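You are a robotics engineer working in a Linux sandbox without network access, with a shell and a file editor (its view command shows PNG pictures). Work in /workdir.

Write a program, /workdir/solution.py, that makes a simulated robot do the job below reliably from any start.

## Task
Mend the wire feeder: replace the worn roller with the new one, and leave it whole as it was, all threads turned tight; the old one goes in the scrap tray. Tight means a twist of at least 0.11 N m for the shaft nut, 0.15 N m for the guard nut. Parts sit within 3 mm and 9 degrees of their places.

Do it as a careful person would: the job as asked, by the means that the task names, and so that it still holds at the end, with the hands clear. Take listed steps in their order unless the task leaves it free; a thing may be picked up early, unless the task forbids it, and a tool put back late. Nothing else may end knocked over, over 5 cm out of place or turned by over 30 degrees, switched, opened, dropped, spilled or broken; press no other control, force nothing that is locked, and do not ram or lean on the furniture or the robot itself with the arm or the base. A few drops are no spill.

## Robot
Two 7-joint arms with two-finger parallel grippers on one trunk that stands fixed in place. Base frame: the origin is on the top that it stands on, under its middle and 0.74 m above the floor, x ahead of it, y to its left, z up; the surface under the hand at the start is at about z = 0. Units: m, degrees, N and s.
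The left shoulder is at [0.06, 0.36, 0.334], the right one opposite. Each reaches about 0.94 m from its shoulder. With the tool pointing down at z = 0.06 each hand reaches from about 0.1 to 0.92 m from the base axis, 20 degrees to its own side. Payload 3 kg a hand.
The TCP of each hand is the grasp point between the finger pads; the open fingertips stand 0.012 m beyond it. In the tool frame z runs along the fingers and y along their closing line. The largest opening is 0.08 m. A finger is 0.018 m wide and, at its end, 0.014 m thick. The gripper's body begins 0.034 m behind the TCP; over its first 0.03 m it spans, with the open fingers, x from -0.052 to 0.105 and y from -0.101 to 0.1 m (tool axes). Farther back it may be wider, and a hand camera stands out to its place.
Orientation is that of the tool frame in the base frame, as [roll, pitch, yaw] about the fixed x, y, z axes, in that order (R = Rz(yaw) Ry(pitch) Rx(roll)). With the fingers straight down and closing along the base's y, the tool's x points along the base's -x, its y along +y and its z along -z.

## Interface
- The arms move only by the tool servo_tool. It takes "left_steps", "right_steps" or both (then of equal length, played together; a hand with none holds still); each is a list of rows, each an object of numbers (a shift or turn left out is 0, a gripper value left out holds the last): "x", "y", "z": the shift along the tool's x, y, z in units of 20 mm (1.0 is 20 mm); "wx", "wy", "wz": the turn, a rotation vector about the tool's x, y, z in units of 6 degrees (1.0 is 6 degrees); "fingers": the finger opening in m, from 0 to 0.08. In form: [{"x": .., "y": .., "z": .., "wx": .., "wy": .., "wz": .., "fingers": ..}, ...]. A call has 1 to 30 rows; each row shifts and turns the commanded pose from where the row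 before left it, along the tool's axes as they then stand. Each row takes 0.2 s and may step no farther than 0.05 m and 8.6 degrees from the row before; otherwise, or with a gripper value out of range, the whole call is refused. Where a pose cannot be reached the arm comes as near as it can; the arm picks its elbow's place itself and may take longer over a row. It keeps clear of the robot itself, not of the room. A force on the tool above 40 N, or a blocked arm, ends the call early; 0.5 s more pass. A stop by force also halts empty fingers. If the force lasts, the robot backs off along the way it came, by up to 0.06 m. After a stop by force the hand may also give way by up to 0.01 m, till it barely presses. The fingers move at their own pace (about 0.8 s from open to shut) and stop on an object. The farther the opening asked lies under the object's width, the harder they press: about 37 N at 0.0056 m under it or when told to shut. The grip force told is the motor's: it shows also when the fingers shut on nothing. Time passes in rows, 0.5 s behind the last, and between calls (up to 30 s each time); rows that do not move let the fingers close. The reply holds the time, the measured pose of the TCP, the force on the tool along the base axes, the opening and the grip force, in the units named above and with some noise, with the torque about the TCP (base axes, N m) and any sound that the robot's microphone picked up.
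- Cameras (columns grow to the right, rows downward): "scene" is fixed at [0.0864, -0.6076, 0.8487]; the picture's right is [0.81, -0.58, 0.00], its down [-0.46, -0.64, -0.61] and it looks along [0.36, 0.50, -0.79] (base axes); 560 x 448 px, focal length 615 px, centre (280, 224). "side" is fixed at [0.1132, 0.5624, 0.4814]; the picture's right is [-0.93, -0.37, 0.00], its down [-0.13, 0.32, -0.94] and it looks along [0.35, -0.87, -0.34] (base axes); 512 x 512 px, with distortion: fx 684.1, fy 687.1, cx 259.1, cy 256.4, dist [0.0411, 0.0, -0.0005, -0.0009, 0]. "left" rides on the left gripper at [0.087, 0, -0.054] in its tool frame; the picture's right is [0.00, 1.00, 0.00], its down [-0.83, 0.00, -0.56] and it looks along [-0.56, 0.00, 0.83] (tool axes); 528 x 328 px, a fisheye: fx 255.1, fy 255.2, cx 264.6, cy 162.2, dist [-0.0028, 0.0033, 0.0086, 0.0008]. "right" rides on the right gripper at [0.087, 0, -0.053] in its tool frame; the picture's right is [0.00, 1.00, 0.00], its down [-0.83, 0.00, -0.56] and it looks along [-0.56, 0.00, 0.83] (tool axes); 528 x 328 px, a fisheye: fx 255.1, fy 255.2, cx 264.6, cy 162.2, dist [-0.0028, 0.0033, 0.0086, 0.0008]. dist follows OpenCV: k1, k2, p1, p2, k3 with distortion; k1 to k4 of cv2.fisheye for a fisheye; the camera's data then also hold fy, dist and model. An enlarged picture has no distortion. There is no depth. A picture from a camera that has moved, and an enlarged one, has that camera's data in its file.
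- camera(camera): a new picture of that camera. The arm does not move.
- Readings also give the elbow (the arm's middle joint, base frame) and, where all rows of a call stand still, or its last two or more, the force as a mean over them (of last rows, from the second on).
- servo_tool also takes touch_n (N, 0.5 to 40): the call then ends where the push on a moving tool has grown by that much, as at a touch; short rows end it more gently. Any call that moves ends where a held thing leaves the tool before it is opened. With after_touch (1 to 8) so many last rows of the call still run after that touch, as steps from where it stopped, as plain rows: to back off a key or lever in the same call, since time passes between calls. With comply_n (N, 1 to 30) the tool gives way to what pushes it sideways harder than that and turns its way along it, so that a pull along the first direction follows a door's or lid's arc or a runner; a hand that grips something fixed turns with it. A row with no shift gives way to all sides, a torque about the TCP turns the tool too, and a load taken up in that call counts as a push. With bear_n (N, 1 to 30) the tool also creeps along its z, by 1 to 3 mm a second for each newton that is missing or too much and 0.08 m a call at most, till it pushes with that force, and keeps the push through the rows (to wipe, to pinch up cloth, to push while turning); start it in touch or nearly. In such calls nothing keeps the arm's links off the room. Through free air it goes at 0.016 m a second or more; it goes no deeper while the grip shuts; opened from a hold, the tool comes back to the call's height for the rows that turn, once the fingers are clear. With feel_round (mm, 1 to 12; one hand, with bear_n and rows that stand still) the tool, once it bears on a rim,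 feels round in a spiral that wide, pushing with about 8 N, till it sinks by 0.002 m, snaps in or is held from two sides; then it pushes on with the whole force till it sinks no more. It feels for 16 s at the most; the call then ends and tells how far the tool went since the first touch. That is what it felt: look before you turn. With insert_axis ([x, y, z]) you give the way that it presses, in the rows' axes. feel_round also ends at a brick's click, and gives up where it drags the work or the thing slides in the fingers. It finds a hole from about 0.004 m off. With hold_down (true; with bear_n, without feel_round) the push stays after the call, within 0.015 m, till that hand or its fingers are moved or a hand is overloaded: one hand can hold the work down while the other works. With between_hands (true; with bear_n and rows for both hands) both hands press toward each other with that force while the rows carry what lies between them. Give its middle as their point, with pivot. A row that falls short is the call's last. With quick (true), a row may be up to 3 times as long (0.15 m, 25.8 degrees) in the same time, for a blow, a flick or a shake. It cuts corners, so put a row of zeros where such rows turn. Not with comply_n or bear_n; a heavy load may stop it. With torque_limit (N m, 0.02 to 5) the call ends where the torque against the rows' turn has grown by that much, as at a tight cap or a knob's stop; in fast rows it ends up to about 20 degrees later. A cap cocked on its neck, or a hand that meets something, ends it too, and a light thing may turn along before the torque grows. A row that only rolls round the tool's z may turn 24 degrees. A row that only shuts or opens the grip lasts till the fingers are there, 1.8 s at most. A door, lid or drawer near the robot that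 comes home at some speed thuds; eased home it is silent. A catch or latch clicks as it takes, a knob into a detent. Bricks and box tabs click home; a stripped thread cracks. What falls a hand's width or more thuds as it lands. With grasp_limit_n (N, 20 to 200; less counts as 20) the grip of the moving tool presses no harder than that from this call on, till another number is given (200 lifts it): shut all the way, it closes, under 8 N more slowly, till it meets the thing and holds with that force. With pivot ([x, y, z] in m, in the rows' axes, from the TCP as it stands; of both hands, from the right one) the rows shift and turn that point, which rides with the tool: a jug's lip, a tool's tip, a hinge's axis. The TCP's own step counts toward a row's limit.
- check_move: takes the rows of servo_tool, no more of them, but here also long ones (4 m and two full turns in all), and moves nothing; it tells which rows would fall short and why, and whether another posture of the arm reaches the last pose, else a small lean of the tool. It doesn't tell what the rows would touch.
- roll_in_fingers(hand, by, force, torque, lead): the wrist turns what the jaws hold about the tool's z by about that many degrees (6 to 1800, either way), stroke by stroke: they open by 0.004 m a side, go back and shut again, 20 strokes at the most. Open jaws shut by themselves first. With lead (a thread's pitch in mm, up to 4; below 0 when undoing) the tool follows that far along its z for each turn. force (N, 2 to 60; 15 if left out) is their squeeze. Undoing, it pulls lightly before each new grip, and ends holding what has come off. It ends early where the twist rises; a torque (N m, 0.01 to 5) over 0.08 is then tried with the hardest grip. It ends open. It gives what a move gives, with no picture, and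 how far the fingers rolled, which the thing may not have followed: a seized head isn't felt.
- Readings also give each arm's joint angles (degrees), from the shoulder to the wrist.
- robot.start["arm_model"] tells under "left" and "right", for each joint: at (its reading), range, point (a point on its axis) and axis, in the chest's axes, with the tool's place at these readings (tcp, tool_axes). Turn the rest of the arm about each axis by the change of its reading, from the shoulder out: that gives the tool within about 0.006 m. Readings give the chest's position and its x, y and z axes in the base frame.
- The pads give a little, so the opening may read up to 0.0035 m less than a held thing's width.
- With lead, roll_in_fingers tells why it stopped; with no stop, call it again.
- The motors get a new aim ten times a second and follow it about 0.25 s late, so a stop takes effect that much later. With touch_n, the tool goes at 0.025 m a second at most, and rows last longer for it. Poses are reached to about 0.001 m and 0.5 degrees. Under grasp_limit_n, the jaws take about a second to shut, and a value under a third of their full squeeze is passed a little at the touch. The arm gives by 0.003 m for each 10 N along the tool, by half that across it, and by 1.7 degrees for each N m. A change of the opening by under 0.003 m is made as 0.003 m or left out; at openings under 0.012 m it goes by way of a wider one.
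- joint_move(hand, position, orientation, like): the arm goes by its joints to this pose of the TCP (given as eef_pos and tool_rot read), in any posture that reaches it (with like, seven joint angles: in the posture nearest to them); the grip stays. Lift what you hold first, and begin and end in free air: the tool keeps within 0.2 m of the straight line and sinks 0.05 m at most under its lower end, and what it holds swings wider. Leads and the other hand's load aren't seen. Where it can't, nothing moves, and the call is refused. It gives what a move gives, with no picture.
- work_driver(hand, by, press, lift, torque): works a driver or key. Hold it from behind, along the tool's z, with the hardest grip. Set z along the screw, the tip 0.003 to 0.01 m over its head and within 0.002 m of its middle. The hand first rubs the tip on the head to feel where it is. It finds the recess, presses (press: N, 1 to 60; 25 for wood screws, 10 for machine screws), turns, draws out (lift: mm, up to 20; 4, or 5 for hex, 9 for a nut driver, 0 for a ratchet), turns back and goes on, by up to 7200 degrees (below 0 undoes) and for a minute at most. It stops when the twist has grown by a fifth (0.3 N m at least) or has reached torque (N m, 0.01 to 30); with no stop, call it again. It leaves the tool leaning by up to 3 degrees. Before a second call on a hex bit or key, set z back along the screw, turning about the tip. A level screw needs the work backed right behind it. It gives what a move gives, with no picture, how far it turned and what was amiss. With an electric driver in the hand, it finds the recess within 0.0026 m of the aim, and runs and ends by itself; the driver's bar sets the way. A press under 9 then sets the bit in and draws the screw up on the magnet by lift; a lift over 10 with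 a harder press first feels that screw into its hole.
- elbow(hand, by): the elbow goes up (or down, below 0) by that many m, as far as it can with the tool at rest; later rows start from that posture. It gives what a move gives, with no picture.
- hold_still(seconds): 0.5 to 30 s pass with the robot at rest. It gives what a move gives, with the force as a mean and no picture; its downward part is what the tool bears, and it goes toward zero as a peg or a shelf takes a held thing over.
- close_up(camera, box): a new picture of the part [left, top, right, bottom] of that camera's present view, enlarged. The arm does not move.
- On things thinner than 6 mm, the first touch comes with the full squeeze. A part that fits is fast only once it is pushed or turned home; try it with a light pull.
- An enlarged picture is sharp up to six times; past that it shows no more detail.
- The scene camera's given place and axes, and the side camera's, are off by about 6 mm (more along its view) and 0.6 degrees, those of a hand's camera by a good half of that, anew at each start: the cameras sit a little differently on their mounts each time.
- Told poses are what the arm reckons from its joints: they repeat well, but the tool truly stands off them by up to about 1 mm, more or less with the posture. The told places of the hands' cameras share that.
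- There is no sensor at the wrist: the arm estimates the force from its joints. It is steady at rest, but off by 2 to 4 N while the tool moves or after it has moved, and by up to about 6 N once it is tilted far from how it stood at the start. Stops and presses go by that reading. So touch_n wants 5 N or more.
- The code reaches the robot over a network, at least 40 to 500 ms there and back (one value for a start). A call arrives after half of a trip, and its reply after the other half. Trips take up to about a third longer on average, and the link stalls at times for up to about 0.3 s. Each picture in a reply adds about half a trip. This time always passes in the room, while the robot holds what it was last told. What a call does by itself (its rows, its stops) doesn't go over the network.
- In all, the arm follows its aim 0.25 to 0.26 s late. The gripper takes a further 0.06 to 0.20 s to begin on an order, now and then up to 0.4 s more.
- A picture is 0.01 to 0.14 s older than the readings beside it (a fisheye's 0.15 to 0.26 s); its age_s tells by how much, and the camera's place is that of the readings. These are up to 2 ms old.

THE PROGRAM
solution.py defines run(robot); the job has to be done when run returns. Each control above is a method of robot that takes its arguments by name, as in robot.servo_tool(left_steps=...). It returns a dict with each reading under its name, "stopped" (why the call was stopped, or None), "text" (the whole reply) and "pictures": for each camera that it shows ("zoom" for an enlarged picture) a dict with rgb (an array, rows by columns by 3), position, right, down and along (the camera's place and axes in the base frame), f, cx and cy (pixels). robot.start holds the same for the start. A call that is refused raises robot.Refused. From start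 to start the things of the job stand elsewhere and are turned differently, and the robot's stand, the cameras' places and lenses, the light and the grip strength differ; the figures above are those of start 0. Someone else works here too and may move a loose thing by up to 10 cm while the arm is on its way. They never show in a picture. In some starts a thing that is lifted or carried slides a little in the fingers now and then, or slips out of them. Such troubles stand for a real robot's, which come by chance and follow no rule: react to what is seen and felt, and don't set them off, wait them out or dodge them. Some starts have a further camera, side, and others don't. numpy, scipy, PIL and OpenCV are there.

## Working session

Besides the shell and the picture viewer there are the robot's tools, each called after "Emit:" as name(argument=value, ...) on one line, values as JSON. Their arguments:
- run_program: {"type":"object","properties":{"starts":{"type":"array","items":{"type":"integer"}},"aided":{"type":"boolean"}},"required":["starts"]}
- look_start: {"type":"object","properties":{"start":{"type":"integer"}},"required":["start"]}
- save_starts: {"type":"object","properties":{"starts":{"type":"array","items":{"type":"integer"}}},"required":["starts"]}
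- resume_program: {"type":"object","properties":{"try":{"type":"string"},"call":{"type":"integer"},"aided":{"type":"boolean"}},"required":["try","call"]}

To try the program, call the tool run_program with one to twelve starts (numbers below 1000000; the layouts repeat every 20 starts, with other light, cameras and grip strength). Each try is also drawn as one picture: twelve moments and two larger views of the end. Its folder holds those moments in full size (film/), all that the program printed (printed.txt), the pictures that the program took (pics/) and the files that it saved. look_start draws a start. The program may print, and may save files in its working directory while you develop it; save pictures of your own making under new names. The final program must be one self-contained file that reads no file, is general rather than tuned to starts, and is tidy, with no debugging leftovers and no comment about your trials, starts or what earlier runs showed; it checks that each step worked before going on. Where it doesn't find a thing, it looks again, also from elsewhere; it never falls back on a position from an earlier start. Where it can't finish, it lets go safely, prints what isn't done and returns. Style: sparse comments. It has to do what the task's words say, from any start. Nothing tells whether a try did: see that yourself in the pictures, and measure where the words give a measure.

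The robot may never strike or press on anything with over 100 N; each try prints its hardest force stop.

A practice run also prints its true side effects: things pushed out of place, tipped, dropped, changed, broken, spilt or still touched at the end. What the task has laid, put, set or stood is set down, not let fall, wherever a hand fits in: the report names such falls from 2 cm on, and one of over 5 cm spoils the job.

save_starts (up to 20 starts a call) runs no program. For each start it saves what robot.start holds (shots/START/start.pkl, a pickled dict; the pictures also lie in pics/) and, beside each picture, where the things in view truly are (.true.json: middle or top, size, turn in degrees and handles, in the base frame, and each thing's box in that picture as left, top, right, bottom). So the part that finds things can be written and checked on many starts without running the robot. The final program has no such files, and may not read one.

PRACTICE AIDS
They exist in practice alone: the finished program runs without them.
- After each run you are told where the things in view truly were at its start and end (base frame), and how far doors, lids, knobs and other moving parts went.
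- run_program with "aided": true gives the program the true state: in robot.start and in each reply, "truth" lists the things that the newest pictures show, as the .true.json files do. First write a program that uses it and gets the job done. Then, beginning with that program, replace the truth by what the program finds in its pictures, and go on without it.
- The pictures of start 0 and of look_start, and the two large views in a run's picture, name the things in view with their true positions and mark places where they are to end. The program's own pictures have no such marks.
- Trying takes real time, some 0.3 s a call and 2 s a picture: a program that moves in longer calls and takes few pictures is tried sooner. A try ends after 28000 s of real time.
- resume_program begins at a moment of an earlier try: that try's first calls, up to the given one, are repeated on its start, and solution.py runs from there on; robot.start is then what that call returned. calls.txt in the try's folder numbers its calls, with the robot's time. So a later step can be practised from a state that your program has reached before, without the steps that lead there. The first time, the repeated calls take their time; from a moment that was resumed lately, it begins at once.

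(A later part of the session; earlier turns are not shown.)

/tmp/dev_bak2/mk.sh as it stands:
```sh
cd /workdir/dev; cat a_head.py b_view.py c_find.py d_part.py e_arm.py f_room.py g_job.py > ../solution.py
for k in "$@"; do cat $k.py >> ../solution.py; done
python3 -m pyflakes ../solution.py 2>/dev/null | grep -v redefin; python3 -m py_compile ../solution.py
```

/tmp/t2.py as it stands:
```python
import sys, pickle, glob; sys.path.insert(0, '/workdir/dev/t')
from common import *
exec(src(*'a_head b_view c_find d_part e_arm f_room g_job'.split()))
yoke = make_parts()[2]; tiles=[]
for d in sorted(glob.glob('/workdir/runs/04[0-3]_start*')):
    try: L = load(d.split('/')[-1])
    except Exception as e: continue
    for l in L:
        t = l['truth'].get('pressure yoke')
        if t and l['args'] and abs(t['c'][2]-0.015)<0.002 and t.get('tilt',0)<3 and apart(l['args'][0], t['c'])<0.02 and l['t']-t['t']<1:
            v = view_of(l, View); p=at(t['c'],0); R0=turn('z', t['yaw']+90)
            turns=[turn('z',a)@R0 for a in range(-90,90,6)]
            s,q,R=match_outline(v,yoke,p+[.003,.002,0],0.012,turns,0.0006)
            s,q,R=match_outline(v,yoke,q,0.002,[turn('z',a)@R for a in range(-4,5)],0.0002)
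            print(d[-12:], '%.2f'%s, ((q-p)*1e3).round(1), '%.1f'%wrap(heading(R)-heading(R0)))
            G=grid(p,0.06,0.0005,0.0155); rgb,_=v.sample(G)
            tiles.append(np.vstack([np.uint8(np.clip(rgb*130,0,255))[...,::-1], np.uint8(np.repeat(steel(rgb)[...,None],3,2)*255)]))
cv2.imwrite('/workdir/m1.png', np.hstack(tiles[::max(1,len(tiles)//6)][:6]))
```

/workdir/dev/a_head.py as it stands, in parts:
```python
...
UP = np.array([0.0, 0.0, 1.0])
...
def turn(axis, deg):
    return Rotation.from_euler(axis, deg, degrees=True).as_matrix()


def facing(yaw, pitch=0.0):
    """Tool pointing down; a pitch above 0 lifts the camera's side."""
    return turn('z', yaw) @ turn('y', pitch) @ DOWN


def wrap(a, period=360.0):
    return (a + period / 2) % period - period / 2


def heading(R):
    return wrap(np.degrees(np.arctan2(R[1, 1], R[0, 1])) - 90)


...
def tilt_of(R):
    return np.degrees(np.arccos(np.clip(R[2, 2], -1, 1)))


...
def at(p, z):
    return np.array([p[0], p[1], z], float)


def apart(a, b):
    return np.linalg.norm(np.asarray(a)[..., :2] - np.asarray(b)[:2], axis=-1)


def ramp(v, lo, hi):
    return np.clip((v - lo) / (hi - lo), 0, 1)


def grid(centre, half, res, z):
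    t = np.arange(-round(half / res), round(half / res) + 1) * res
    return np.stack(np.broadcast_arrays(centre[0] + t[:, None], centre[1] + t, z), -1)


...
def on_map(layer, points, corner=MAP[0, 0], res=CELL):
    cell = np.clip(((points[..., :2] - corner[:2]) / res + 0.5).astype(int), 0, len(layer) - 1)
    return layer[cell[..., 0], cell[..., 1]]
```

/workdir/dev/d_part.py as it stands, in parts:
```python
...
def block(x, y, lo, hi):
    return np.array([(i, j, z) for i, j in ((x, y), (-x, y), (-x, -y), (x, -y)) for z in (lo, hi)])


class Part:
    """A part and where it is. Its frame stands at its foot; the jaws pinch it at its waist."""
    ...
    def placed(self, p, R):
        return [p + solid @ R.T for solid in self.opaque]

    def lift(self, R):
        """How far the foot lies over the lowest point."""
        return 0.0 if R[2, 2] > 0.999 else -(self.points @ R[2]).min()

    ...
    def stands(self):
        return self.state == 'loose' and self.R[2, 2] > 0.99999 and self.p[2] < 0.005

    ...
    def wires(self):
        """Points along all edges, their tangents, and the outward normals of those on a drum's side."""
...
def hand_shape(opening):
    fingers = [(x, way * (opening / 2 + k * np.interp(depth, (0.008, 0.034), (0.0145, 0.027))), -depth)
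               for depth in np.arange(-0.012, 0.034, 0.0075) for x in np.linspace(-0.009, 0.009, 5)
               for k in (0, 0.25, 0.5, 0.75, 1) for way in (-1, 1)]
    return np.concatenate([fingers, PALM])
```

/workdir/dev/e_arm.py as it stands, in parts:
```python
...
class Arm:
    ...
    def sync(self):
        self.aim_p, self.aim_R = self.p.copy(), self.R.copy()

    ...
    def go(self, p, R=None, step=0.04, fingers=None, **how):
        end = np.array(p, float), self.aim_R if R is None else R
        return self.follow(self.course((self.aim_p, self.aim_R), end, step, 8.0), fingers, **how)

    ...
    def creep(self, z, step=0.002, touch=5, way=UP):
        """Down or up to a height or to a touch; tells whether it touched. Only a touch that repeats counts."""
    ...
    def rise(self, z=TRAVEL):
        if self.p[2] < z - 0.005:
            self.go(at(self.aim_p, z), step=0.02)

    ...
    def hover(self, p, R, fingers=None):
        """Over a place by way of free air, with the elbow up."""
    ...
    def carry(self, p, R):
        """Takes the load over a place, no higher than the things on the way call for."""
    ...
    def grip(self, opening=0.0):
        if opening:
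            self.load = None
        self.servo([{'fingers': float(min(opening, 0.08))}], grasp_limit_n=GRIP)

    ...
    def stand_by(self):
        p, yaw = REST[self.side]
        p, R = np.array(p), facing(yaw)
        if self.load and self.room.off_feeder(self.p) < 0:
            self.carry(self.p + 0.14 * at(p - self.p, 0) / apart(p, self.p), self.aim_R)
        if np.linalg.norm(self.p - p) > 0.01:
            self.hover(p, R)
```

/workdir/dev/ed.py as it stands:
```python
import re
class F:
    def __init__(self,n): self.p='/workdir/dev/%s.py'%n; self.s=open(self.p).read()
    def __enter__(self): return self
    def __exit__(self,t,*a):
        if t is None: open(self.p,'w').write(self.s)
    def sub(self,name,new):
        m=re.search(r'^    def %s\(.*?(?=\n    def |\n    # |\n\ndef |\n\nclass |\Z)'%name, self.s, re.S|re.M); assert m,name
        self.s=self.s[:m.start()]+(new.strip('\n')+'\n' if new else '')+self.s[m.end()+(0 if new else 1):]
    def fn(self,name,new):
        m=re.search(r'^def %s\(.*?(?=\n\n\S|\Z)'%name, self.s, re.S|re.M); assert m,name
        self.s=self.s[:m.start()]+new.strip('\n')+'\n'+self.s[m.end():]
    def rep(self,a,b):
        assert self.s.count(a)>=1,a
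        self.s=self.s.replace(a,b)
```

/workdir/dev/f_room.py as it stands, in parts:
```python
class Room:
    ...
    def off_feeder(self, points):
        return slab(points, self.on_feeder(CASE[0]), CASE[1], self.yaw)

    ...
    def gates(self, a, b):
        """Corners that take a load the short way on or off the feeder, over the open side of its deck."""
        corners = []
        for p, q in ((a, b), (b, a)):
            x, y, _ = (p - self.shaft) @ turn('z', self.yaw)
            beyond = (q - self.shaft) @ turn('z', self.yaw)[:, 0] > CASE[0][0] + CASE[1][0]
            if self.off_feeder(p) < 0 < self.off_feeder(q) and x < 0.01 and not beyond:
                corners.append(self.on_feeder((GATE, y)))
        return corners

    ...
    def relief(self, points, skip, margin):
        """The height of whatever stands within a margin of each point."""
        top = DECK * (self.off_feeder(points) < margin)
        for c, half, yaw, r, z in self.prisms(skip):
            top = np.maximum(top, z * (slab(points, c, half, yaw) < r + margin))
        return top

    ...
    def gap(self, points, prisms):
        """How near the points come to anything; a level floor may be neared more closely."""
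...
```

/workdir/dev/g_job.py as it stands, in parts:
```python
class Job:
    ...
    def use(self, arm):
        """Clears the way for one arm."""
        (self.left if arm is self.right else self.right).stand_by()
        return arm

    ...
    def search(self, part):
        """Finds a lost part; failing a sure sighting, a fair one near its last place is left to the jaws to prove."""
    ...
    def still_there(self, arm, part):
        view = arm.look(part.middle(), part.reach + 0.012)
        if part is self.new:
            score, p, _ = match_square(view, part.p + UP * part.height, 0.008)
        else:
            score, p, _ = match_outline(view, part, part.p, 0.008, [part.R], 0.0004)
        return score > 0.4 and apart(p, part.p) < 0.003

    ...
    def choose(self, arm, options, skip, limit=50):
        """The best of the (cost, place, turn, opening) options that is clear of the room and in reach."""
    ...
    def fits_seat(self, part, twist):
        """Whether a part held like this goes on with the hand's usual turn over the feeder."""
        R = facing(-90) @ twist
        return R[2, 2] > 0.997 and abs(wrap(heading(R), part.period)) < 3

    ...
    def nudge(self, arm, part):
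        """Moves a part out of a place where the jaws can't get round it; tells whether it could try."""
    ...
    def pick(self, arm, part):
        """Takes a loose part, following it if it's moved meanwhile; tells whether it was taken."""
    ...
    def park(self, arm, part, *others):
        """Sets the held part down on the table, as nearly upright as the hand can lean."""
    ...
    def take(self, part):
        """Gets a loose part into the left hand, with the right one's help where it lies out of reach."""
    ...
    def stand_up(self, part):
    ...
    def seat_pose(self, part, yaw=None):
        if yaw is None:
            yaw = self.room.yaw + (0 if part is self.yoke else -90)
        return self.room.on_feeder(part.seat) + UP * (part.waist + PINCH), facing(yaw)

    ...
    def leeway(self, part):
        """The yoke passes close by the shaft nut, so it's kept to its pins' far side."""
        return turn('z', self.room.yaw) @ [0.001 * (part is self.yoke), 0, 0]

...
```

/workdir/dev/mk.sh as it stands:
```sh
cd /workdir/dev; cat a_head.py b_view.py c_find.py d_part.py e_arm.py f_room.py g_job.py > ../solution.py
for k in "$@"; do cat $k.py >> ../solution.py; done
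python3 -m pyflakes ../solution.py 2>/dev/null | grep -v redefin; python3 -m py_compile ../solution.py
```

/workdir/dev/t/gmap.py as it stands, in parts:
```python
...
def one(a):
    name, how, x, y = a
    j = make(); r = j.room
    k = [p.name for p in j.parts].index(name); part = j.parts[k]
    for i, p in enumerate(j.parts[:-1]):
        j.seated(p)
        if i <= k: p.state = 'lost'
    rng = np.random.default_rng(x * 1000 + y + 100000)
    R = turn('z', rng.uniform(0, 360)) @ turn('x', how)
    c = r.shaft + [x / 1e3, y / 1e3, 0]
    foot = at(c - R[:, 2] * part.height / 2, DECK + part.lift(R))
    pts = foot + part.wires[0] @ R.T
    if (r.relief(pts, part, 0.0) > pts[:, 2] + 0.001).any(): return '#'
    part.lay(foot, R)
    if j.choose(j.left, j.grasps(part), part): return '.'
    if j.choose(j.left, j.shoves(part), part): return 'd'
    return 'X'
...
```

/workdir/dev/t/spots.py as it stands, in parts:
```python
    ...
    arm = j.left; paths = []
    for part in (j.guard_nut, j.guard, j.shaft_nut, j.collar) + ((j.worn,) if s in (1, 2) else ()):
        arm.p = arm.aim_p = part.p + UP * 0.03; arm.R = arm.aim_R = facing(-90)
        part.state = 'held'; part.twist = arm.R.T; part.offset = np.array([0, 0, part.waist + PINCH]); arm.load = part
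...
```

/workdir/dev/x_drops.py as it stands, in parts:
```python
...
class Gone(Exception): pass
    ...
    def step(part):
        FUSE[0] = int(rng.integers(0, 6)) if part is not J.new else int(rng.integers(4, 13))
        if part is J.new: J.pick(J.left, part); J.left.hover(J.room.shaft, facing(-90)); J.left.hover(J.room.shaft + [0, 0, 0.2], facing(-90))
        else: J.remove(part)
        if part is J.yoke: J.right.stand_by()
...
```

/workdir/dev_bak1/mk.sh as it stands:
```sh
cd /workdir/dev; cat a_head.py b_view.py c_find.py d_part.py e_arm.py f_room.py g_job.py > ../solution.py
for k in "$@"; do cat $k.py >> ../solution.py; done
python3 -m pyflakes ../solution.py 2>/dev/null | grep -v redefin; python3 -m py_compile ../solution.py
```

View /workdir/m1.png

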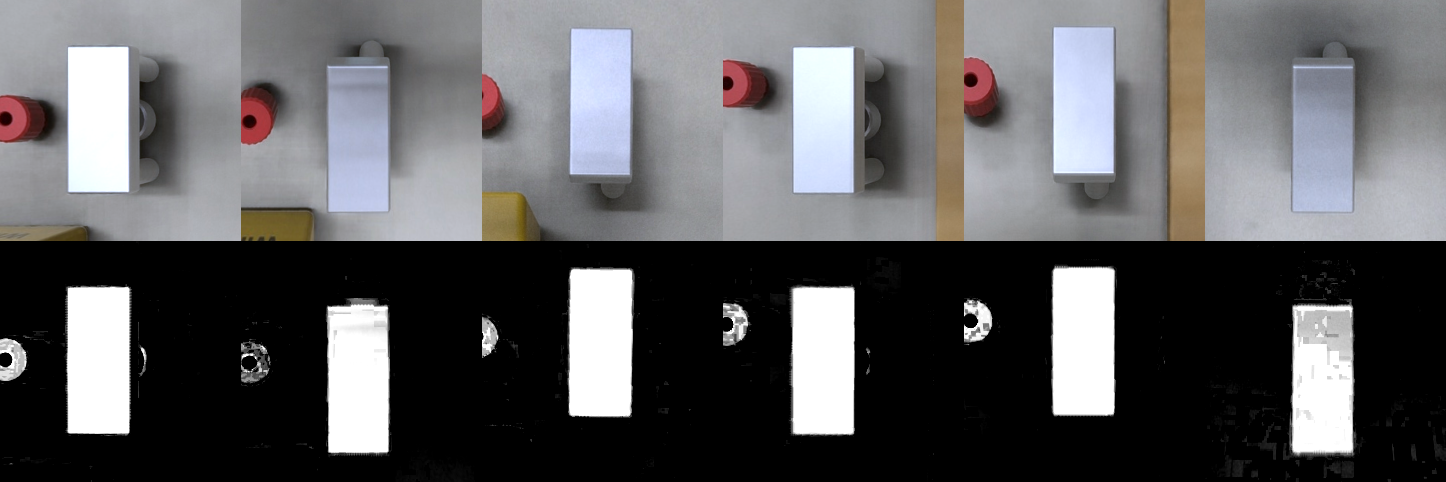

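```bash
cd /workdir; cat > /tmp/e1.py <<'E'
import sys; sys.path.insert(0,'/workdir/dev')
from ed import F
with F('a_head') as f:
    f.rep('"""Replaces the wire feeder\'s worn roller. The left hand works; the right one holds the yoke."""',
          '"""Replaces the wire feeder\'s worn roller. The left hand works; the right one helps where it can\'t reach."""')
with F('c_find') as f:
    f.rep("    return ramp(blue, 0.04, 0.12) * ramp(light, 0.42, 0.62)\n", "    return np.maximum(ramp(blue, 0.04, 0.12) * ramp(light, 0.42, 0.62), ramp(light, 1.4, 1.7))\n")
    f.rep("part.placed(near + UP * part.lift(R), R)", "[near + solid @ R.T for solid in part.coloured]")
    f.rep("    return score, at(p, near[2] + part.lift(R)), R\n", "    return score, at(p, near[2]), R\n")
    f.rep("Score, foot and turn of the part's outline where it fits best, resting at near's height.", "Score, foot and turn of the upright part where its colour fills its outline best.")
    f.rep("    _, p, R = 0", "") if 0 else None
with F('d_part') as f:
    f.sub('__init__', '''
    def __init__(self, name, solids, tone, width, waist, seat, tip, period=1, plan=None, tight=None, clear=(), coloured=None):
        self.name, self.tone, self.width, self.waist = name, tone, width, waist
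        self.opaque, self.solids, self.coloured = solids, [*solids, *clear], coloured or solids
        self.seat, self.tip, self.period, self.plan, self.tight = np.array(seat, float), tip, period, plan, tight
        self.points = np.concatenate(self.solids)
        self.height = self.points[:, 2].max()
        self.radius = apart(self.points, (0, 0)).max()
        self.reach = np.linalg.norm(np.concatenate(solids), axis=1).max()
        self.hand_yaw = 0 if plan and width > plan[1] else -90
        self.sides = plan and (self.hand_yaw, self.hand_yaw + 180)
        self.state, self.p, self.R = 'seated', None, np.eye(3)
        self.offset = self.twist = None
''')
    f.sub('placed', '')
    f.rep("(0, 0, 0.095), 0.111, (0.028, 0.06), clear=[block(0.028, 0.06, 0, 0.004)]),", "(0, 0, 0.095), 0.111, 180, (0.028, 0.06), clear=[block(0.028, 0.06, 0, 0.004)]),")
    f.rep("Part('yoke', yoke, steel, 0.0693, 0.029, (0.027, 0, 0.045), 0.069, (0.015, 0.035)),",
          "Part('yoke', yoke, steel, 0.0693, 0.029,\n             (0.027, 0, 0.045), 0.069, 360, (0.015, 0.035), coloured=[block(0.015, 0.035, 0.031, 0.031)]),")
    f.rep("Part('new roller', roller, steel, 0.0374, 0.013, (0, 0, 0.049), 0.083))", "Part('new roller', roller, steel, 0.0374, 0.013, (0, 0, 0.049), 0.083, 90))")
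with F('e_arm') as f:
    f.rep("""        if self.load and self.room.off_feeder(self.p) < 0:
            self.carry(self.p + 0.14 * at(p - self.p, 0) / apart(p, self.p), self.aim_R)
""", "")
with F('f_room') as f:
    f.rep("""            spine = points + np.linspace(-1, 1, 3)[:, None, None] * (turn('z', yaw) @ [0, length - width, 0])
            space = on_map(free, spine).min(0) - width + 0.012 * bool(part.plan)
""", """            length = max(length, part.width / 2 + 0.012) if part.plan else length
            spine = points + np.linspace(-1, 1, 3)[:, None, None] * (turn('z', yaw) @ [0, length - width, 0])
            space = on_map(free, spine).min(0) - width + 0.012 * bool(part.plan)
""")
with F('g_job') as f:
    f.rep("abs(wrap(heading(part.R) - room.yaw, 360 if part is self.yoke else 180)) < 6", "abs(wrap(heading(part.R) - room.yaw, part.period)) < 6")
    f.rep("elif part is not self.yoke and tilt < 14 and", "elif tilt < 14 and")
    f.rep("        R = facing(-90) @ twist\n", "        R = facing(part.hand_yaw) @ twist\n")
    f.rep("abs(wrap(heading(R) - self.room.yaw + 90)) / 180", "abs(wrap(heading(R) - self.room.yaw - part.hand_yaw)) / 180")
    f.rep("abs(upright) / (5 if part is self.yoke else 30)", "abs(upright) / 30")
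    f.sub('shoves', '''
    def drags(self, part):
        """Ways to draw a part into the open, with the shut fingertips on its top."""
        room, moves, options = self.room, [], []
        points, prisms = part.p + part.wires[0, ::3] @ part.R.T, room.prisms(part)
        centre, low, high = points.mean(0), points[:, 2].min(), points[:, 2].max()
        top = at(points[points[:, 2] > high - 0.002].mean(0), high)
        around = grid(centre, 0.21, 0.0015, 0)
        heights = room.relief(around, part, -0.001)
        under = lambda q: on_map(heights, q, around[0, 0], 0.0015)
        for way, length in product(range(0, 360, 15), (0.015, 0.03, 0.06, 0.09)):
            travel = turn('z', room.yaw + way)[:, 0] * length
            swept, end = points + np.linspace(0.005 / length, 1, 12)[:, None, None] * travel, centre + travel
            if (under(swept) > swept[..., 2] + 0.003).any() or on_map(room.table, end) < part.radius + 0.02:
                continue
            near, far = (under(grid(end, half, half / 12, 0)) - low for half in (part.radius + 0.018, 0.105))
            falls = under(end + travel * 0.012 / length) < low - 0.012
            moves.append((40 * np.mean(near > 0.004) + 20 * np.mean(far > 0.04) + 10 * length + 20 * falls, travel))
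        moves.sort(key=lambda move: move[0])
        for yaw, pitch in product(range(0, 360, 30), (0, 20, -20)):
            R = facing(room.yaw + yaw, pitch)
            hand = hand_shape(0.0) @ R.T
            tip = hand[hand[:, 2] < hand[:, 2].min() + 0.001].mean(0)
            for (cost, travel), aside in product(moves[:8], (0, 0.005)):
                p = top - tip + travel * aside / np.linalg.norm(travel)
                if all(room.gap(p + k * travel + hand, prisms) > 0.001 for k in (0, 0.5, 1)):
                    options.append((cost + abs(pitch) / 10 + 200 * aside, p, R, 0.0, travel))
        return options
''')
    f.sub('nudge', '''
    def drag(self, arm, part):
        """Moves a part out of a place where the jaws can't get round it; tells whether it could try."""
        plan = 0.28 < apart(part.p, arm.base) < 0.79 and self.choose(arm, self.drags(part), part)
        if not plan:
            return False
        p, R, opening, travel = plan
        self.tried.append((p, R))
        arm.hover(p, R, fingers=opening)
        if not arm.creep(p[2] + 0.008, step=0.004, touch=8) and arm.creep(p[2] - 0.006, step=0.001):
            arm.go(arm.aim_p + travel, R, step=0.003, bear_n=4)
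            arm.sync()
        arm.rise()
        self.search(part)
        return True
''')
    f.rep("if self.nudge(arm, part):", "if self.drag(arm, part):")
    f.rep("""        if not part.stands() or self.still_there(arm, part):
""", """        checked = any(np.linalg.norm(p - q) < 0.006 for q, _ in self.tried)
        if checked or not part.stands() or self.still_there(arm, part):
""")
    f.rep("""            self.tried.append((p, R))
            arm.grip(opening)
""", """            arm.grip(opening)
        self.tried.append((p, R))
""")
    f.rep("if tilt_of(part.R) < 5 and part is not self.yoke:", "if tilt_of(part.R) < 5:")
    f.rep("""        if yaw is None:
            yaw = self.room.yaw + (0 if part is self.yoke else -90)
""", """        yaw = self.room.yaw + part.hand_yaw if yaw is None else yaw
""")
    f.rep("""        R = turn('z', self.room.yaw) @ part.twist.T if part is self.yoke else self.seat_pose(part)[1]
        goal = rest - R @ part.offset
        if not (self.choose(arm, [(0, goal, R, 0.078)], part) if part is self.yoke else self.fits_seat(part, part.twist)):
            return False
        start = goal + UP * (part.tip - rest[2] + 0.008) + self.leeway(part)
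        if not arm.carry(start, R):
""", """        R = self.seat_pose(part)[1]
        goal = rest - R @ part.offset
        start = goal + UP * (part.tip - rest[2] + 0.008) + self.leeway(part)
        if not self.fits_seat(part, part.twist) or not arm.carry(start, R):
""")
    f.rep("""                if part is not self.yoke:
                    self.stand_up(part)
                return step(part)""", """                self.stand_up(part)
                return step(part)""")
    f.rep("        arm = self.use(self.right if part is self.yoke else self.left)\n", "        arm = self.use(self.left)\n")
    f.rep("""        elif part is self.yoke:
            arm.stand_by()
""", "")
    f.sub('fetch', '''
    def fetch(self, part):
        """The right hand brings a part into the left one's reach."""
        if self.pick(self.right, part):
            self.park(self.right, part, self.left)
''')
    f.rep("""        for _ in range(8):
            arm = self.use(self.right if self.right.load is part else self.left)
            if part is not self.yoke:
                self.stand_up(part)
            self.take(part)
""", """        arm = self.use(self.left)
        for _ in range(8):
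            self.stand_up(part)
            self.take(part)
""")
    f.rep("self.park(arm, part, self.left)\n                continue", "self.park(arm, part)\n                continue")
with F('z_dbg') as f:
    f.rep("'nudge'", "'drag'")
E
python3 /tmp/e1.py; sed -i 's/j.shoves(part)/j.drags(part)/' dev/t/gmap.py; sed -i 's/; j.yoke.state = .held.//; s/(j.guard_nut, j.guard, j.shaft_nut, j.collar)/(j.guard_nut, j.guard, j.yoke, j.shaft_nut, j.collar)/; s/arm.aim_R = facing(-90)/arm.aim_R = facing(part.hand_yaw)/' dev/t/spots.py; bash dev/mk.sh z_dbg y_drop; python3 /tmp/t2.py; python3 dev/t/spots.py; python3 -c "
import cv2; im=cv2.imread('/workdir/m1.png'); cv2.imwrite('/workdir/m1.png', cv2.resize(im,None,fx=.8,fy=.8,interpolation=cv2.INTER_AREA))"
```

```text
040_start245 0.92 [-0.2 -0.6  0. ] 0.0
040_start245 0.93 [ 0.  -1.6  0. ] 0.0
040_start245 0.87 [-1.6 -1.2  0. ] 0.0
042_start253 0.93 [-0.4 -0.4  0. ] -1.0
042_start253 0.93 [ 0.  -0.8  0. ] -1.0
042_start253 0.90 [-0.8 -0.4  0. ] 0.0
042_start262 0.92 [-0.2 -0.2  0. ] 0.0
042_start262 0.60 [-0.6 -0.6  0. ] 1.0
042_start262 0.93 [ 0.2 -0.2  0. ] 0.0
043_start273 0.92 [ 0.2 -1.   0. ] -1.0
043_start273 0.81 [-0.8 -1.4  0. ] -1.0
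043_start273 0.92 [ 0.8 -1.   0. ] -1.0
```

View /workdir/m1.png

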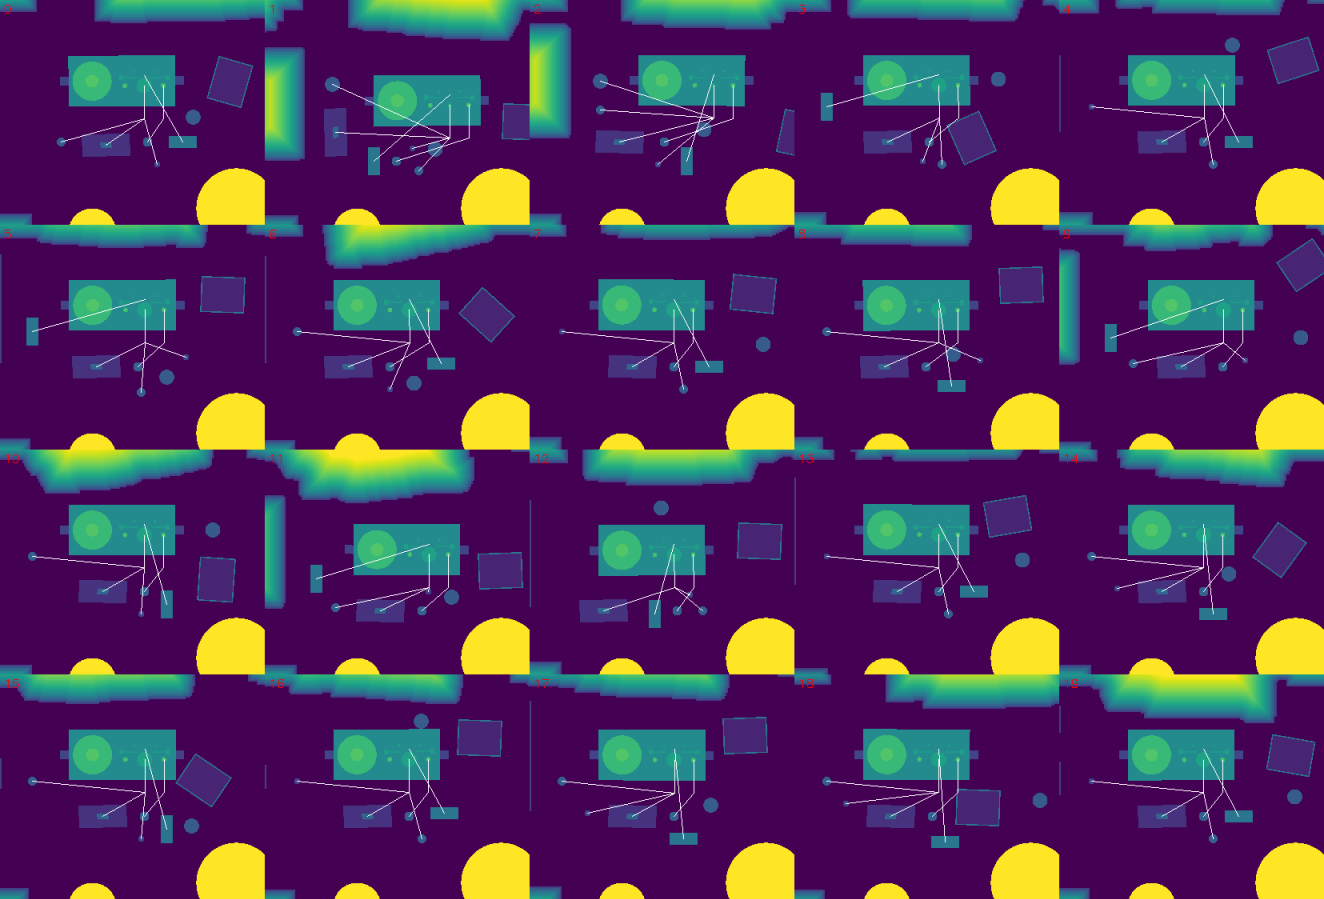

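```bash
cd /workdir; sed -i 's/ and x < 0.01 and not beyond/ and x < 0.035 and not beyond/' dev/f_room.py; bash dev/mk.sh z_dbg; grep -n "0.035 and not" solution.py
```

```text
808:            if self.off_feeder(p) < 0 < self.off_feeder(q) and x < 0.035 and not beyond:
```

Emit:
run_program(starts=[281,283,286,291,292,297], aided=true)

```text
start 281: the program ran to its end; ended at 955 s after 693 calls; force stops 0; side effects: none; picture: runs/046_start281/film.png
truly, at the start (base frame, m): new roller middle [0.208, -0.195, 0.008], turned -112.0 degrees; shaft collar middle [0.318, -0.23, 0.069], turned -90.0 degrees; pressure yoke middle [0.345, -0.23, 0.06], turned -90.0 degrees; roller guard middle [0.318, -0.23, 0.106], turned -90.0 degrees; shaft nut middle [0.318, -0.23, 0.082], turned -90.0 degrees; guard nut middle [0.318, -0.278, 0.109], turned -90.0 degrees; worn roller middle [0.318, -0.23, 0.057], turned -90.0 degrees; scrap top [0.273, -0.419, 0.004], turned -93.0 degrees; scrap tray middle [0.273, -0.419, 0.015], turned -93.0 degrees; spool nut middle [0.33, -0.1, 0.098], turned -90.0 degrees; feeder leaflet middle [0.58, -0.18, 0.133], turned -94.0 degrees; wire spool middle [0.33, -0.1, 0.068], turned -90.0 degrees
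truly, at the end (base frame, m): new roller middle [0.318, -0.23, 0.057], turned -90.0 degrees; shaft collar middle [0.318, -0.23, 0.069], turned 138.0 degrees; pressure yoke middle [0.345, -0.23, 0.06], turned -90.0 degrees; roller guard middle [0.318, -0.23, 0.106], turned -90.0 degrees; shaft nut middle [0.318, -0.23, 0.082], turned -179.0 degrees; guard nut middle [0.318, -0.278, 0.108], turned -89.0 degrees; worn roller middle [0.271, -0.417, 0.012], turned -115.0 degrees; scrap top [0.273, -0.419, 0.004], turned -93.0 degrees; flower leaflet middle [0.589, 0.395, 0.133], turned -90.0 degrees; spoon petal middle [0.413, 0.54, 0.049], turned 0.0 degrees; spoon leaf middle [0.345, 0.232, 0.034], turned -90.0 degrees; spoon petal middle [0.323, 0.54, 0.049], turned 0.0 degrees; flower stand middle [0.31, 0.395, 0.095], turned -90.0 degrees; petal holder middle [0.425, 0.255, 0.019], turned -90.0 degrees; scrap tray middle [0.273, -0.419, 0.015], turned -93.0 degrees; spoon leaf middle [0.275, 0.232, 0.034], turned -90.0 degrees
found worn roller [ -46 -186    4] t0; found worn roller [ -46 -186    4] t0; The feeder is mended.

start 283: the program ran to its end; ended at 824 s after 508 calls; force stops 1, the hardest at 40 N; side effects: none; picture: runs/046_start283/film.png
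truly, at the start (base frame, m): new roller middle [0.383, -0.279, 0.008], turned -130.0 degrees; shaft collar middle [0.368, -0.13, 0.069], turned -90.0 degrees; pressure yoke middle [0.395, -0.13, 0.06], turned -90.0 degrees; roller guard middle [0.368, -0.13, 0.106], turned -90.0 degrees; shaft nut middle [0.368, -0.13, 0.082], turned -90.0 degrees; guard nut middle [0.368, -0.178, 0.109], turned -90.0 degrees; worn roller middle [0.368, -0.13, 0.057], turned -90.0 degrees; scrap top [0.235, -0.213, 0.004], turned 22.0 degrees; feeder leaflet middle [0.628, -0.114, 0.133], turned -91.0 degrees; spool nut middle [0.38, 0.0, 0.098], turned -90.0 degrees; wire spool middle [0.38, 0.0, 0.068], turned -90.0 degrees; centre disc middle [0.475, 0.27, 0.014], turned 90.0 degrees
truly, at the end (base frame, m): new roller middle [0.368, -0.13, 0.057], turned -89.0 degrees; shaft collar middle [0.368, -0.13, 0.069], turned -101.0 degrees; pressure yoke middle [0.395, -0.13, 0.06], turned -90.0 degrees; roller guard middle [0.369, -0.13, 0.106], turned -90.0 degrees; shaft nut middle [0.368, -0.13, 0.082], turned 32.0 degrees; guard nut middle [0.368, -0.178, 0.108], turned -130.0 degrees; worn roller middle [0.236, -0.213, 0.012], turned -111.0 degrees; scrap top [0.235, -0.213, 0.004], turned 22.0 degrees; petal holder middle [0.475, 0.355, 0.019], turned -90.0 degrees; stem sleeve middle [0.265, 0.37, 0.028], turned 90.0 degrees; stem parts board middle [0.375, 0.315, 0.011], turned -90.0 degrees; centre disc middle [0.475, 0.27, 0.014], turned 90.0 degrees; flower stand middle [0.36, 0.495, 0.095], turned -90.0 degrees; flower leaflet middle [0.639, 0.495, 0.133], turned -90.0 degrees
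found yoke [-54 280   0] t0; The feeder is mended.

start 286: the program ran to its end; ended at 1085 s after 577 calls; force stops 2, the hardest at 40 N; side effects: none; picture: runs/046_start286/film.png
truly, at the start (base frame, m): new roller middle [0.185, -0.142, 0.008], turned -163.0 degrees; shaft collar middle [0.368, -0.13, 0.069], turned -90.0 degrees; pressure yoke middle [0.395, -0.13, 0.06], turned -90.0 degrees; roller guard middle [0.368, -0.13, 0.106], turned -90.0 degrees; shaft nut middle [0.368, -0.13, 0.082], turned -90.0 degrees; guard nut middle [0.368, -0.178, 0.109], turned -90.0 degrees; worn roller middle [0.368, -0.13, 0.057], turned -90.0 degrees; scrap top [0.357, -0.325, 0.004], turned 48.0 degrees; feeder leaflet middle [0.587, -0.114, 0.133], turned -77.0 degrees; spool nut middle [0.38, 0.0, 0.098], turned -90.0 degrees; wire spool middle [0.38, 0.0, 0.068], turned -90.0 degrees; scrap tray middle [0.357, -0.325, 0.015], turned 48.0 degrees; centre disc middle [0.475, 0.27, 0.014], turned 90.0 degrees; petal holder middle [0.475, 0.355, 0.019], turned -90.0 degrees
truly, at the end (base frame, m): new roller middle [0.368, -0.13, 0.057], turned -178.0 degrees; shaft collar middle [0.368, -0.13, 0.069], turned -102.0 degrees; pressure yoke middle [0.395, -0.13, 0.06], turned -90.0 degrees; roller guard middle [0.368, -0.13, 0.106], turned -90.0 degrees; shaft nut middle [0.368, -0.13, 0.082], turned -169.0 degrees; guard nut middle [0.368, -0.178, 0.108], turned -130.0 degrees; worn roller middle [0.357, -0.326, 0.012], turned 138.0 degrees; scrap top [0.357, -0.325, 0.004], turned 48.0 degrees; spoon leaf middle [0.395, 0.332, 0.034], turned -90.0 degrees; spoon leaf middle [0.325, 0.332, 0.034], turned -90.0 degrees;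 petal holder middle [0.475, 0.355, 0.019], turned -90.0 degrees; stem sleeve middle [0.265, 0.37, 0.028], turned 90.0 degrees; stem sleeve middle [0.265, 0.315, 0.028], turned 90.0 degrees; stem parts board middle [0.375, 0.315, 0.011], turned -90.0 degrees; centre disc middle [0.475, 0.27, 0.014], turned 90.0 degrees; stem sleeve middle [0.265, 0.26, 0.028], turned 90.0 degrees
found yoke [-177  -45    1] t58; found yoke [-141  -38    0] t58; found yoke [-161  -48    0] t0; The feeder is mended.

start 291: the program ran to its end; ended at 790 s after 494 calls; force stops 0; side effects: none; picture: runs/046_start291/film.png
truly, at the start (base frame, m): new roller middle [0.212, -0.236, 0.008], turned -175.0 degrees; shaft collar middle [0.318, -0.18, 0.069], turned -90.0 degrees; pressure yoke middle [0.345, -0.18, 0.06], turned -90.0 degrees; roller guard middle [0.318, -0.18, 0.106], turned -90.0 degrees; shaft nut middle [0.318, -0.18, 0.082], turned -90.0 degrees; guard nut middle [0.318, -0.228, 0.109], turned -90.0 degrees; worn roller middle [0.318, -0.18, 0.057], turned -90.0 degrees; scrap top [0.278, -0.36, 0.004], turned 91.0 degrees; feeder leaflet middle [0.548, -0.065, 0.133], turned -84.0 degrees; spool nut middle [0.33, -0.05, 0.098], turned -90.0 degrees; scrap tray middle [0.278, -0.36, 0.015], turned 91.0 degrees; wire spool middle [0.33, -0.05, 0.068], turned -90.0 degrees; centre disc middle [0.425, 0.22, 0.014], turned 90.0 degrees
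truly, at the end (base frame, m): new roller middle [0.318, -0.18, 0.057], turned 91.0 degrees; shaft collar middle [0.318, -0.179, 0.069], turned -90.0 degrees; pressure yoke middle [0.345, -0.18, 0.06], turned -90.0 degrees; roller guard middle [0.318, -0.18, 0.106], turned -90.0 degrees; shaft nut middle [0.318, -0.18, 0.082], turned -69.0 degrees; guard nut middle [0.318, -0.228, 0.108], turned 134.0 degrees; worn roller middle [0.277, -0.362, 0.012], turned -179.0 degrees; scrap top [0.278, -0.36, 0.004], turned 91.0 degrees; flower leaflet middle [0.589, 0.445, 0.133], turned -90.0 degrees; spoon leaf middle [0.345, 0.282, 0.034], turned -90.0 degrees; petal holder middle [0.425, 0.305, 0.019], turned -90.0 degrees; spoon leaf middle [0.275, 0.282, 0.034], turned -90.0 degrees; flower stand middle [0.31, 0.445, 0.095], turned -90.0 degrees; centre disc middle [0.425, 0.22, 0.014], turned 90.0 degrees; stem parts board middle [0.325, 0.265, 0.011], turned -90.0 degrees; spoon petal middle [0.413, 0.59, 0.049], turned 0.0 degrees
The feeder is mended.

start 292: the program ran to its end; ended at 1050 s after 601 calls; force stops 0; side effects: none; picture: runs/046_start292/film.png
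truly, at the start (base frame, m): new roller middle [0.435, -0.098, 0.008], turned -123.0 degrees; shaft collar middle [0.318, -0.13, 0.069], turned -90.0 degrees; pressure yoke middle [0.345, -0.13, 0.06], turned -90.0 degrees; roller guard middle [0.318, -0.13, 0.106], turned -90.0 degrees; shaft nut middle [0.318, -0.13, 0.082], turned -90.0 degrees; guard nut middle [0.318, -0.178, 0.109], turned -90.0 degrees; worn roller middle [0.318, -0.13, 0.057], turned -90.0 degrees; scrap top [0.35, -0.344, 0.004], turned -93.0 degrees; feeder leaflet middle [0.588, -0.113, 0.133], turned -89.0 degrees; spool nut middle [0.33, 0.0, 0.098], turned -90.0 degrees; wire spool middle [0.33, 0.0, 0.068], turned -90.0 degrees; scrap tray middle [0.35, -0.344, 0.015], turned -93.0 degrees
truly, at the end (base frame, m): new roller middle [0.318, -0.13, 0.057], turned -179.0 degrees; shaft collar middle [0.318, -0.131, 0.069], turned -89.0 degrees; pressure yoke middle [0.345, -0.13, 0.06], turned -90.0 degrees; roller guard middle [0.318, -0.13, 0.106], turned -90.0 degrees; shaft nut middle [0.318, -0.13, 0.082], turned -92.0 degrees; guard nut middle [0.318, -0.178, 0.108], turned 80.0 degrees; worn roller middle [0.35, -0.347, 0.012], turned 133.0 degrees; scrap top [0.35, -0.344, 0.004], turned -93.0 degrees; spoon leaf middle [0.345, 0.332, 0.034], turned -90.0 degrees; petal holder middle [0.425, 0.355, 0.019], turned -90.0 degrees; flower leaflet middle [0.589, 0.495, 0.133], turned -90.0 degrees; spoon leaf middle [0.275, 0.332, 0.034], turned -90.0 degrees; centre disc middle [0.425, 0.27, 0.014], turned 90.0 degrees; stem parts board middle [0.325, 0.315, 0.011], turned -90.0 degrees; stem sleeve middle [0.215, 0.37, 0.028], turned 90.0 degrees; stem sleeve middle [0.215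, 0.315, 0.028], turned 90.0 degrees
slip guard z55; found guard [-111   90    0] t0; found yoke [-100  -73    0] t0; found guard [-141  121    0] t0; found guard nut [-121   77    0] t0; The feeder is mended.

start 297: the program ran to its end; ended at 1301 s after 707 calls; force stops 1, the hardest at 40 N; side effects: none; picture: runs/046_start297/film.png
truly, at the start (base frame, m): new roller middle [0.254, -0.222, 0.008], turned -135.0 degrees; shaft collar middle [0.368, -0.13, 0.069], turned -90.0 degrees; pressure yoke middle [0.395, -0.13, 0.06], turned -90.0 degrees; roller guard middle [0.368, -0.13, 0.106], turned -90.0 degrees; shaft nut middle [0.368, -0.13, 0.082], turned -90.0 degrees; guard nut middle [0.368, -0.178, 0.109], turned -90.0 degrees; worn roller middle [0.368, -0.13, 0.057], turned -90.0 degrees; scrap top [0.43, -0.307, 0.004], turned -87.0 degrees; feeder leaflet middle [0.617, -0.05, 0.133], turned -92.0 degrees; spool nut middle [0.38, 0.0, 0.098], turned -90.0 degrees; wire spool middle [0.38, 0.0, 0.068], turned -90.0 degrees; scrap tray middle [0.43, -0.307, 0.015], turned -87.0 degrees; centre disc middle [0.475, 0.27, 0.014], turned 90.0 degrees
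truly, at the end (base frame, m): new roller middle [0.368, -0.13, 0.057], turned -90.0 degrees; shaft collar middle [0.368, -0.129, 0.069], turned -73.0 degrees; pressure yoke middle [0.194, -0.2, 0.01], turned 0.0 degrees; roller guard middle [0.226, -0.026, 0.011], turned -90.0 degrees; shaft nut middle [0.368, -0.13, 0.082], turned 157.0 degrees; guard nut middle [0.226, -0.13, 0.01], turned -104.0 degrees; worn roller middle [0.43, -0.308, 0.012], turned 137.0 degrees; scrap top [0.43, -0.307, 0.004], turned -87.0 degrees; spoon leaf middle [0.395, 0.332, 0.034], turned -90.0 degrees; spoon leaf middle [0.325, 0.332, 0.034], turned -90.0 degrees; petal holder middle [0.475, 0.355, 0.019], turned -90.0 degrees; stem sleeve middle [0.265, 0.37, 0.028], turned 90.0 degrees; stem sleeve middle [0.265, 0.315, 0.028], turned 90.0 degrees; stem parts board middle [0.375, 0.315, 0.011], turned -90.0 degrees; centre disc middle [0.475, 0.27, 0.014], turned 90.0 degrees; stem sleeve middle [0.265, 0.26, 0.028], turned 90.0 degrees
found yoke [-200  -24    0] t0; found yoke [-143  -53    0] t61; found yoke [-172  -52    1] t60; found yoke [-173  -57    1] t59; found yoke [-173  -57    1] t59; found yoke [-172  -55    1] t59; found yoke [-174  -56    2] t60; found yoke [-172  -57    1] t59; found yoke [-174  -56    1] t60; Stopped: the yoke could not be stood up. Not done: fit the yoke, fit the guard, fit the guard nut.
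```

```bash
cd /workdir; f() { grep " yoke\|STOP" runs/$1/log.txt | grep -v "^ *File\|^    [a-z]\|\^^\|Traceback\|locate\|> search\|> pick\|pick ->\|> park" | sed 's/  */ /g; s/\[ /[/g; s/ \]/]/g' | cut -c1-175 | head -$2; }; f 046_start297 36; echo; f 046_start286 32
```

```text
 173.8 > remove yoke #100
 181.4 close_on L yoke -> True | tcp [394.9 -130.2 79.9] F [0.6 0.7 -0.4] w 0.0694 | est [394.8 -130.1 45.] 0 t0 held true [395 -130 60] y-90.0 t0
 185.6 draw_up L yoke -> None | tcp [395.5 -130.8 108.4] F [1.4 2.1 -3.] w 0.0694 | est [394.8 -130.1 45.] 0 t0 held true [395 -131 89] y-90.0 t0
 185.6 choose L [2] yoke 4 -> ([170.1 -154.1 34.9] y0/p-0 0.0800)
 201.1 set_down L yoke ([170.1 -154.1 34.9] y0/p-0 0.0800) -> True | tcp [169.8 -154.5 169.7] F [-0.2 1.5 -1.9] w 0.08 | est [169.4 -154.2 0.] 0 t0 loose true [170 -154 15] y-
 561.8 #318 servo_tool STOP stopped in row 10 (left hand): the force on the tool passed its limit at 40 N (the readings are from after the stop); the commanded pose is now the
 596.0 > fit yoke #353
 596.0 choose L [52] yoke -> ([169.4 -154.2 35.] y0/p0 0.0800)
 600.2 inspect L yoke [169.4 -154.2 0.] 0.0120 -> True | est [168.8 -155. 0.] 0 t0 loose true [170 -154 15] y-90.0 t0
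 604.3 still_there L yoke -> False | tcp [168.6 -154.8 73.1] F [1.1 3. -1.2] w 0.08 | est [168.8 -155. 0.] 0 t0 loose true [170 -154 15] y-90.0 t0
 623.4 choose L [52] yoke -> ([167.4 -154.4 35.] y179/p0 0.0800)
 640.4 inspect L yoke [167.4 -154.4 0.] 0.0120 -> True | est [169. -153.8 0.] -180 t0 loose true [170 -154 15] y-90.0 t0
 647.6 close_on L yoke -> True | tcp [168.8 -154.6 35.] F [-0.6 0. -0.9] w 0.0694 | est [169. -153.8 0.] -180 t0 held true [170 -155 15] y-90.0 t0
 647.6 > slide_on L yoke #381
 842.8 choose L [2] yoke 4 -> ([226.2 -217.8 35.] y0/p0 0.0800)
 858.2 set_down L yoke ([226.2 -217.8 35.] y0/p0 0.0800) -> True | tcp [225.7 -218.1 169.6] F [0.2 2. -2.4] w 0.08 | est [225.2 -218.4 0.] 1 t0 loose true [233 -218 10] y90.0 
 858.2 choose L [52] yoke -> ([225.2 -218.4 35.] y1/p0 0.0800)
 860.2 inspect L yoke [225.2 -218.4 0.] 0.0120 -> True | est [222.8 -219. 0.] -0 t0 loose true [233 -218 10] y90.0 t58
 864.4 still_there L yoke -> True | tcp [222.6 -218.6 73.] F [-1.8 2.2 -0.2] w 0.08 | est [222.8 -219. 0.] -0 t0 loose true [233 -218 10] y90.0 t58
 868.9 close_on L yoke -> False | tcp [222.3 -218.8 35.4] F [-0.4 2.2 0.5] w 0.0 | est [222.8 -219. 0.] -0 t0 loose true [240 -185 10] y82.0 t58
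 891.4 choose L [100] yoke -> ([250.8 -188. 20.5] y-8/p13 0.0800)
 910.0 close_on L yoke -> True | tcp [250.7 -188.6 20.3] F [0.6 2.6 0.5] w 0.0694 | est [224.3 -184. 0.8] 172 t61 held true [239 -187 10] y82.0 t58
 910.0 > slide_on L yoke #454
 910.0 choose L [2] yoke 4 -> None
 910.0 choose L [2] yoke 4 -> ([194. -193.2 31.6] y-90/p-28 0.0800)
 946.7 set_down L yoke ([194. -193.2 31.6] y-90/p-28 0.0800) -> True | tcp [193.7 -186. 169.4] F [0.5 1.4 -1.9] w 0.0796 | est [194.9 -182.8 1.8] 90 t60 loose true [195 -197 1
 946.7 choose L [104] yoke -> ([194.7 -206.2 21.8] y-90/p-18 0.0800)
 967.9 close_on L yoke -> True | tcp [194.7 -206.7 22.4] F [1.7 2.3 -2.8] w 0.0698 | est [194.9 -182.8 1.8] 90 t60 held true [195 -197 10] y0.0 t58
 967.9 choose L [2] yoke 4 -> None
 967.9 choose L [2] yoke 4 -> ([194. -205.9 26.2] y-90/p-28 0.0800)
 996.2 set_down L yoke ([194. -205.9 26.2] y-90/p-28 0.0800) -> True | tcp [193.7 -186.1 169.8] F [0.2 1.5 -1.3] w 0.0796 | est [194.7 -187.9 1.8] 90 t59 loose true [194 -202 
 996.2 choose L [104] yoke -> ([194.1 -209.7 21.8] y-90/p-31 0.0800)
1018.7 close_on L yoke -> True | tcp [194.9 -210.6 22.4] F [0.9 1. -3.4] w 0.0698 | est [194.7 -187.9 1.8] 90 t59 held true [195 -202 10] y0.0 t58
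1018.7 choose L [2] yoke 4 -> None
1018.7 choose L [2] yoke 4 -> ([194. -209.7 23.3] y-90/p-28 0.0800)
1052.6 set_down L yoke ([194. -209.7 23.3] y-90/p-28 0.0800) -> True | tcp [194.1 -186. 169.9] F [0.2 1.1 -1.9] w 0.0796 | est [194.2 -187.1 1.] 88 t59 loose true [194 -201 10

 202.1 > remove yoke #100
 210.4 close_on L yoke -> True | tcp [394.6 -130.8 79.9] F [-2. -2. 3.2] w 0.0695 | est [395. -130.6 45.] -0 t0 held true [395 -130 60] y-90.0 t0
 215.0 draw_up L yoke -> None | tcp [395.2 -131.8 108.2] F [-2.6 -1.7 1.6] w 0.0695 | est [395. -130.6 45.] -0 t0 held true [396 -131 88] y-90.0 t0
 215.0 choose L [2] yoke 4 -> ([233.6 -209.9 34.9] y-0/p-0 0.0800)
 231.5 set_down L yoke ([233.6 -209.9 34.9] y-0/p-0 0.0800) -> True | tcp [233.7 -209.3 170.7] F [1.6 -0.2 0.9] w 0.0799 | est [233.5 -210.3 0.] -0 t0 loose true [234 -210 15]
 627.7 #317 servo_tool STOP stopped in row 10 (left hand): the force on the tool passed its limit at 40 N (the readings are from after the stop); the commanded pose is now the
 668.0 > fit yoke #352
 668.0 choose L [52] yoke -> ([233.5 -210.3 35.] y-0/p0 0.0800)
 672.8 inspect L yoke [233.5 -210.3 0.] 0.0120 -> True | est [232.5 -211.3 0.] -0 t0 loose true [234 -210 15] y-90.0 t0
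 677.6 still_there L yoke -> False | tcp [232.8 -210.8 73.6] F [-1. -2.7 0.7] w 0.0799 | est [232.5 -211.3 0.] -0 t0 loose true [178 -183 10] y-62.0 t58
 699.3 choose L [100] yoke -> ([168.9 -187.9 23.2] y29/p2 0.0800)
 726.2 close_on L yoke -> True | tcp [168.1 -188.1 23.3] F [-0.6 -0.3 2.6] w 0.0698 | est [190.4 -176.4 1.9] 29 t58 held true [178 -182 10] y-62.0 t58
 726.2 > slide_on L yoke #379
 726.2 choose L [2] yoke 4 -> ([223.8 -170. 32.5] y-0/p48 0.0800)
 738.4 #385 servo_tool STOP stopped in row 10 (left hand): the force on the tool passed its limit at 40 N (the readings are from after the stop); the commanded pose is now the
 762.9 set_down L yoke ([223.8 -170. 32.5] y-0/p48 0.0800) -> True | tcp [260.4 -189.2 169.4] F [0.1 -0.8 2.2] w 0.0799 | est [227. -168.8 0.1] -2 t58 loose true [214 -168 10]
 762.9 choose L [96] yoke -> ([201.4 -167.8 21.4] y-2/p-10 0.0800)
 786.7 close_on L yoke -> True | tcp [202.3 -168.4 21.6] F [0.1 -1.5 4.3] w 0.0698 | est [227. -168.8 0.1] -2 t58 held true [214 -168 10] y-93.0 t58
 786.7 choose L [2] yoke 4 -> None
 786.7 choose L [2] yoke 4 -> None
 786.7 choose L [2] yoke 4 -> ([207.1 -178. 32.3] y-0/p48 0.0800)
 802.5 set_down L yoke ([207.1 -178. 32.3] y-0/p48 0.0800) -> True | tcp [207.8 -177.6 170.1] F [-1.1 -1.4 0.3] w 0.0796 | est [203.3 -178.1 0.] -0 t0 loose true [205 -178 15]
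 802.5 choose L [52] yoke -> ([203.3 -178.1 35.] y-0/p0 0.0800)
 806.1 inspect L yoke [203.3 -178.1 0.] 0.0120 -> True | est [203.5 -178.5 0.] -0 t0 loose true [205 -178 15] y-90.0 t0
 810.8 still_there L yoke -> False | tcp [203.6 -179. 73.] F [-1.6 -0.7 0.5] w 0.0796 | est [203.5 -178.5 0.] -0 t0 loose true [205 -178 15] y-90.0 t0
 838.4 choose L [52] yoke -> ([206.4 -179.5 35.] y-1/p0 0.0800)
 852.3 inspect L yoke [206.4 -179.5 0.] 0.0120 -> True | est [203.6 -178.9 0.] -1 t0 loose true [205 -178 15] y-90.0 t0
 860.3 close_on L yoke -> True | tcp [203.8 -179.2 35.2] F [-1.7 -3.7 3.8] w 0.0695 | est [203.6 -178.9 0.] -1 t0 held true [205 -179 15] y-91.0 t0
 860.3 > slide_on L yoke #446
 880.5 #453 servo_tool STOP stopped in row 5 (left hand): it sank and bears again, or is held from two sides; the commanded pose is now the measured one
 892.0 height_of L yoke -> 0.0001 | tcp [394.5 -130.7 170.] F [-0.3 0. -0.3] w 0.0 | est [395. -130.6 45.] -0 t0 seated true [395 -130 60] y-90.0 t0
```

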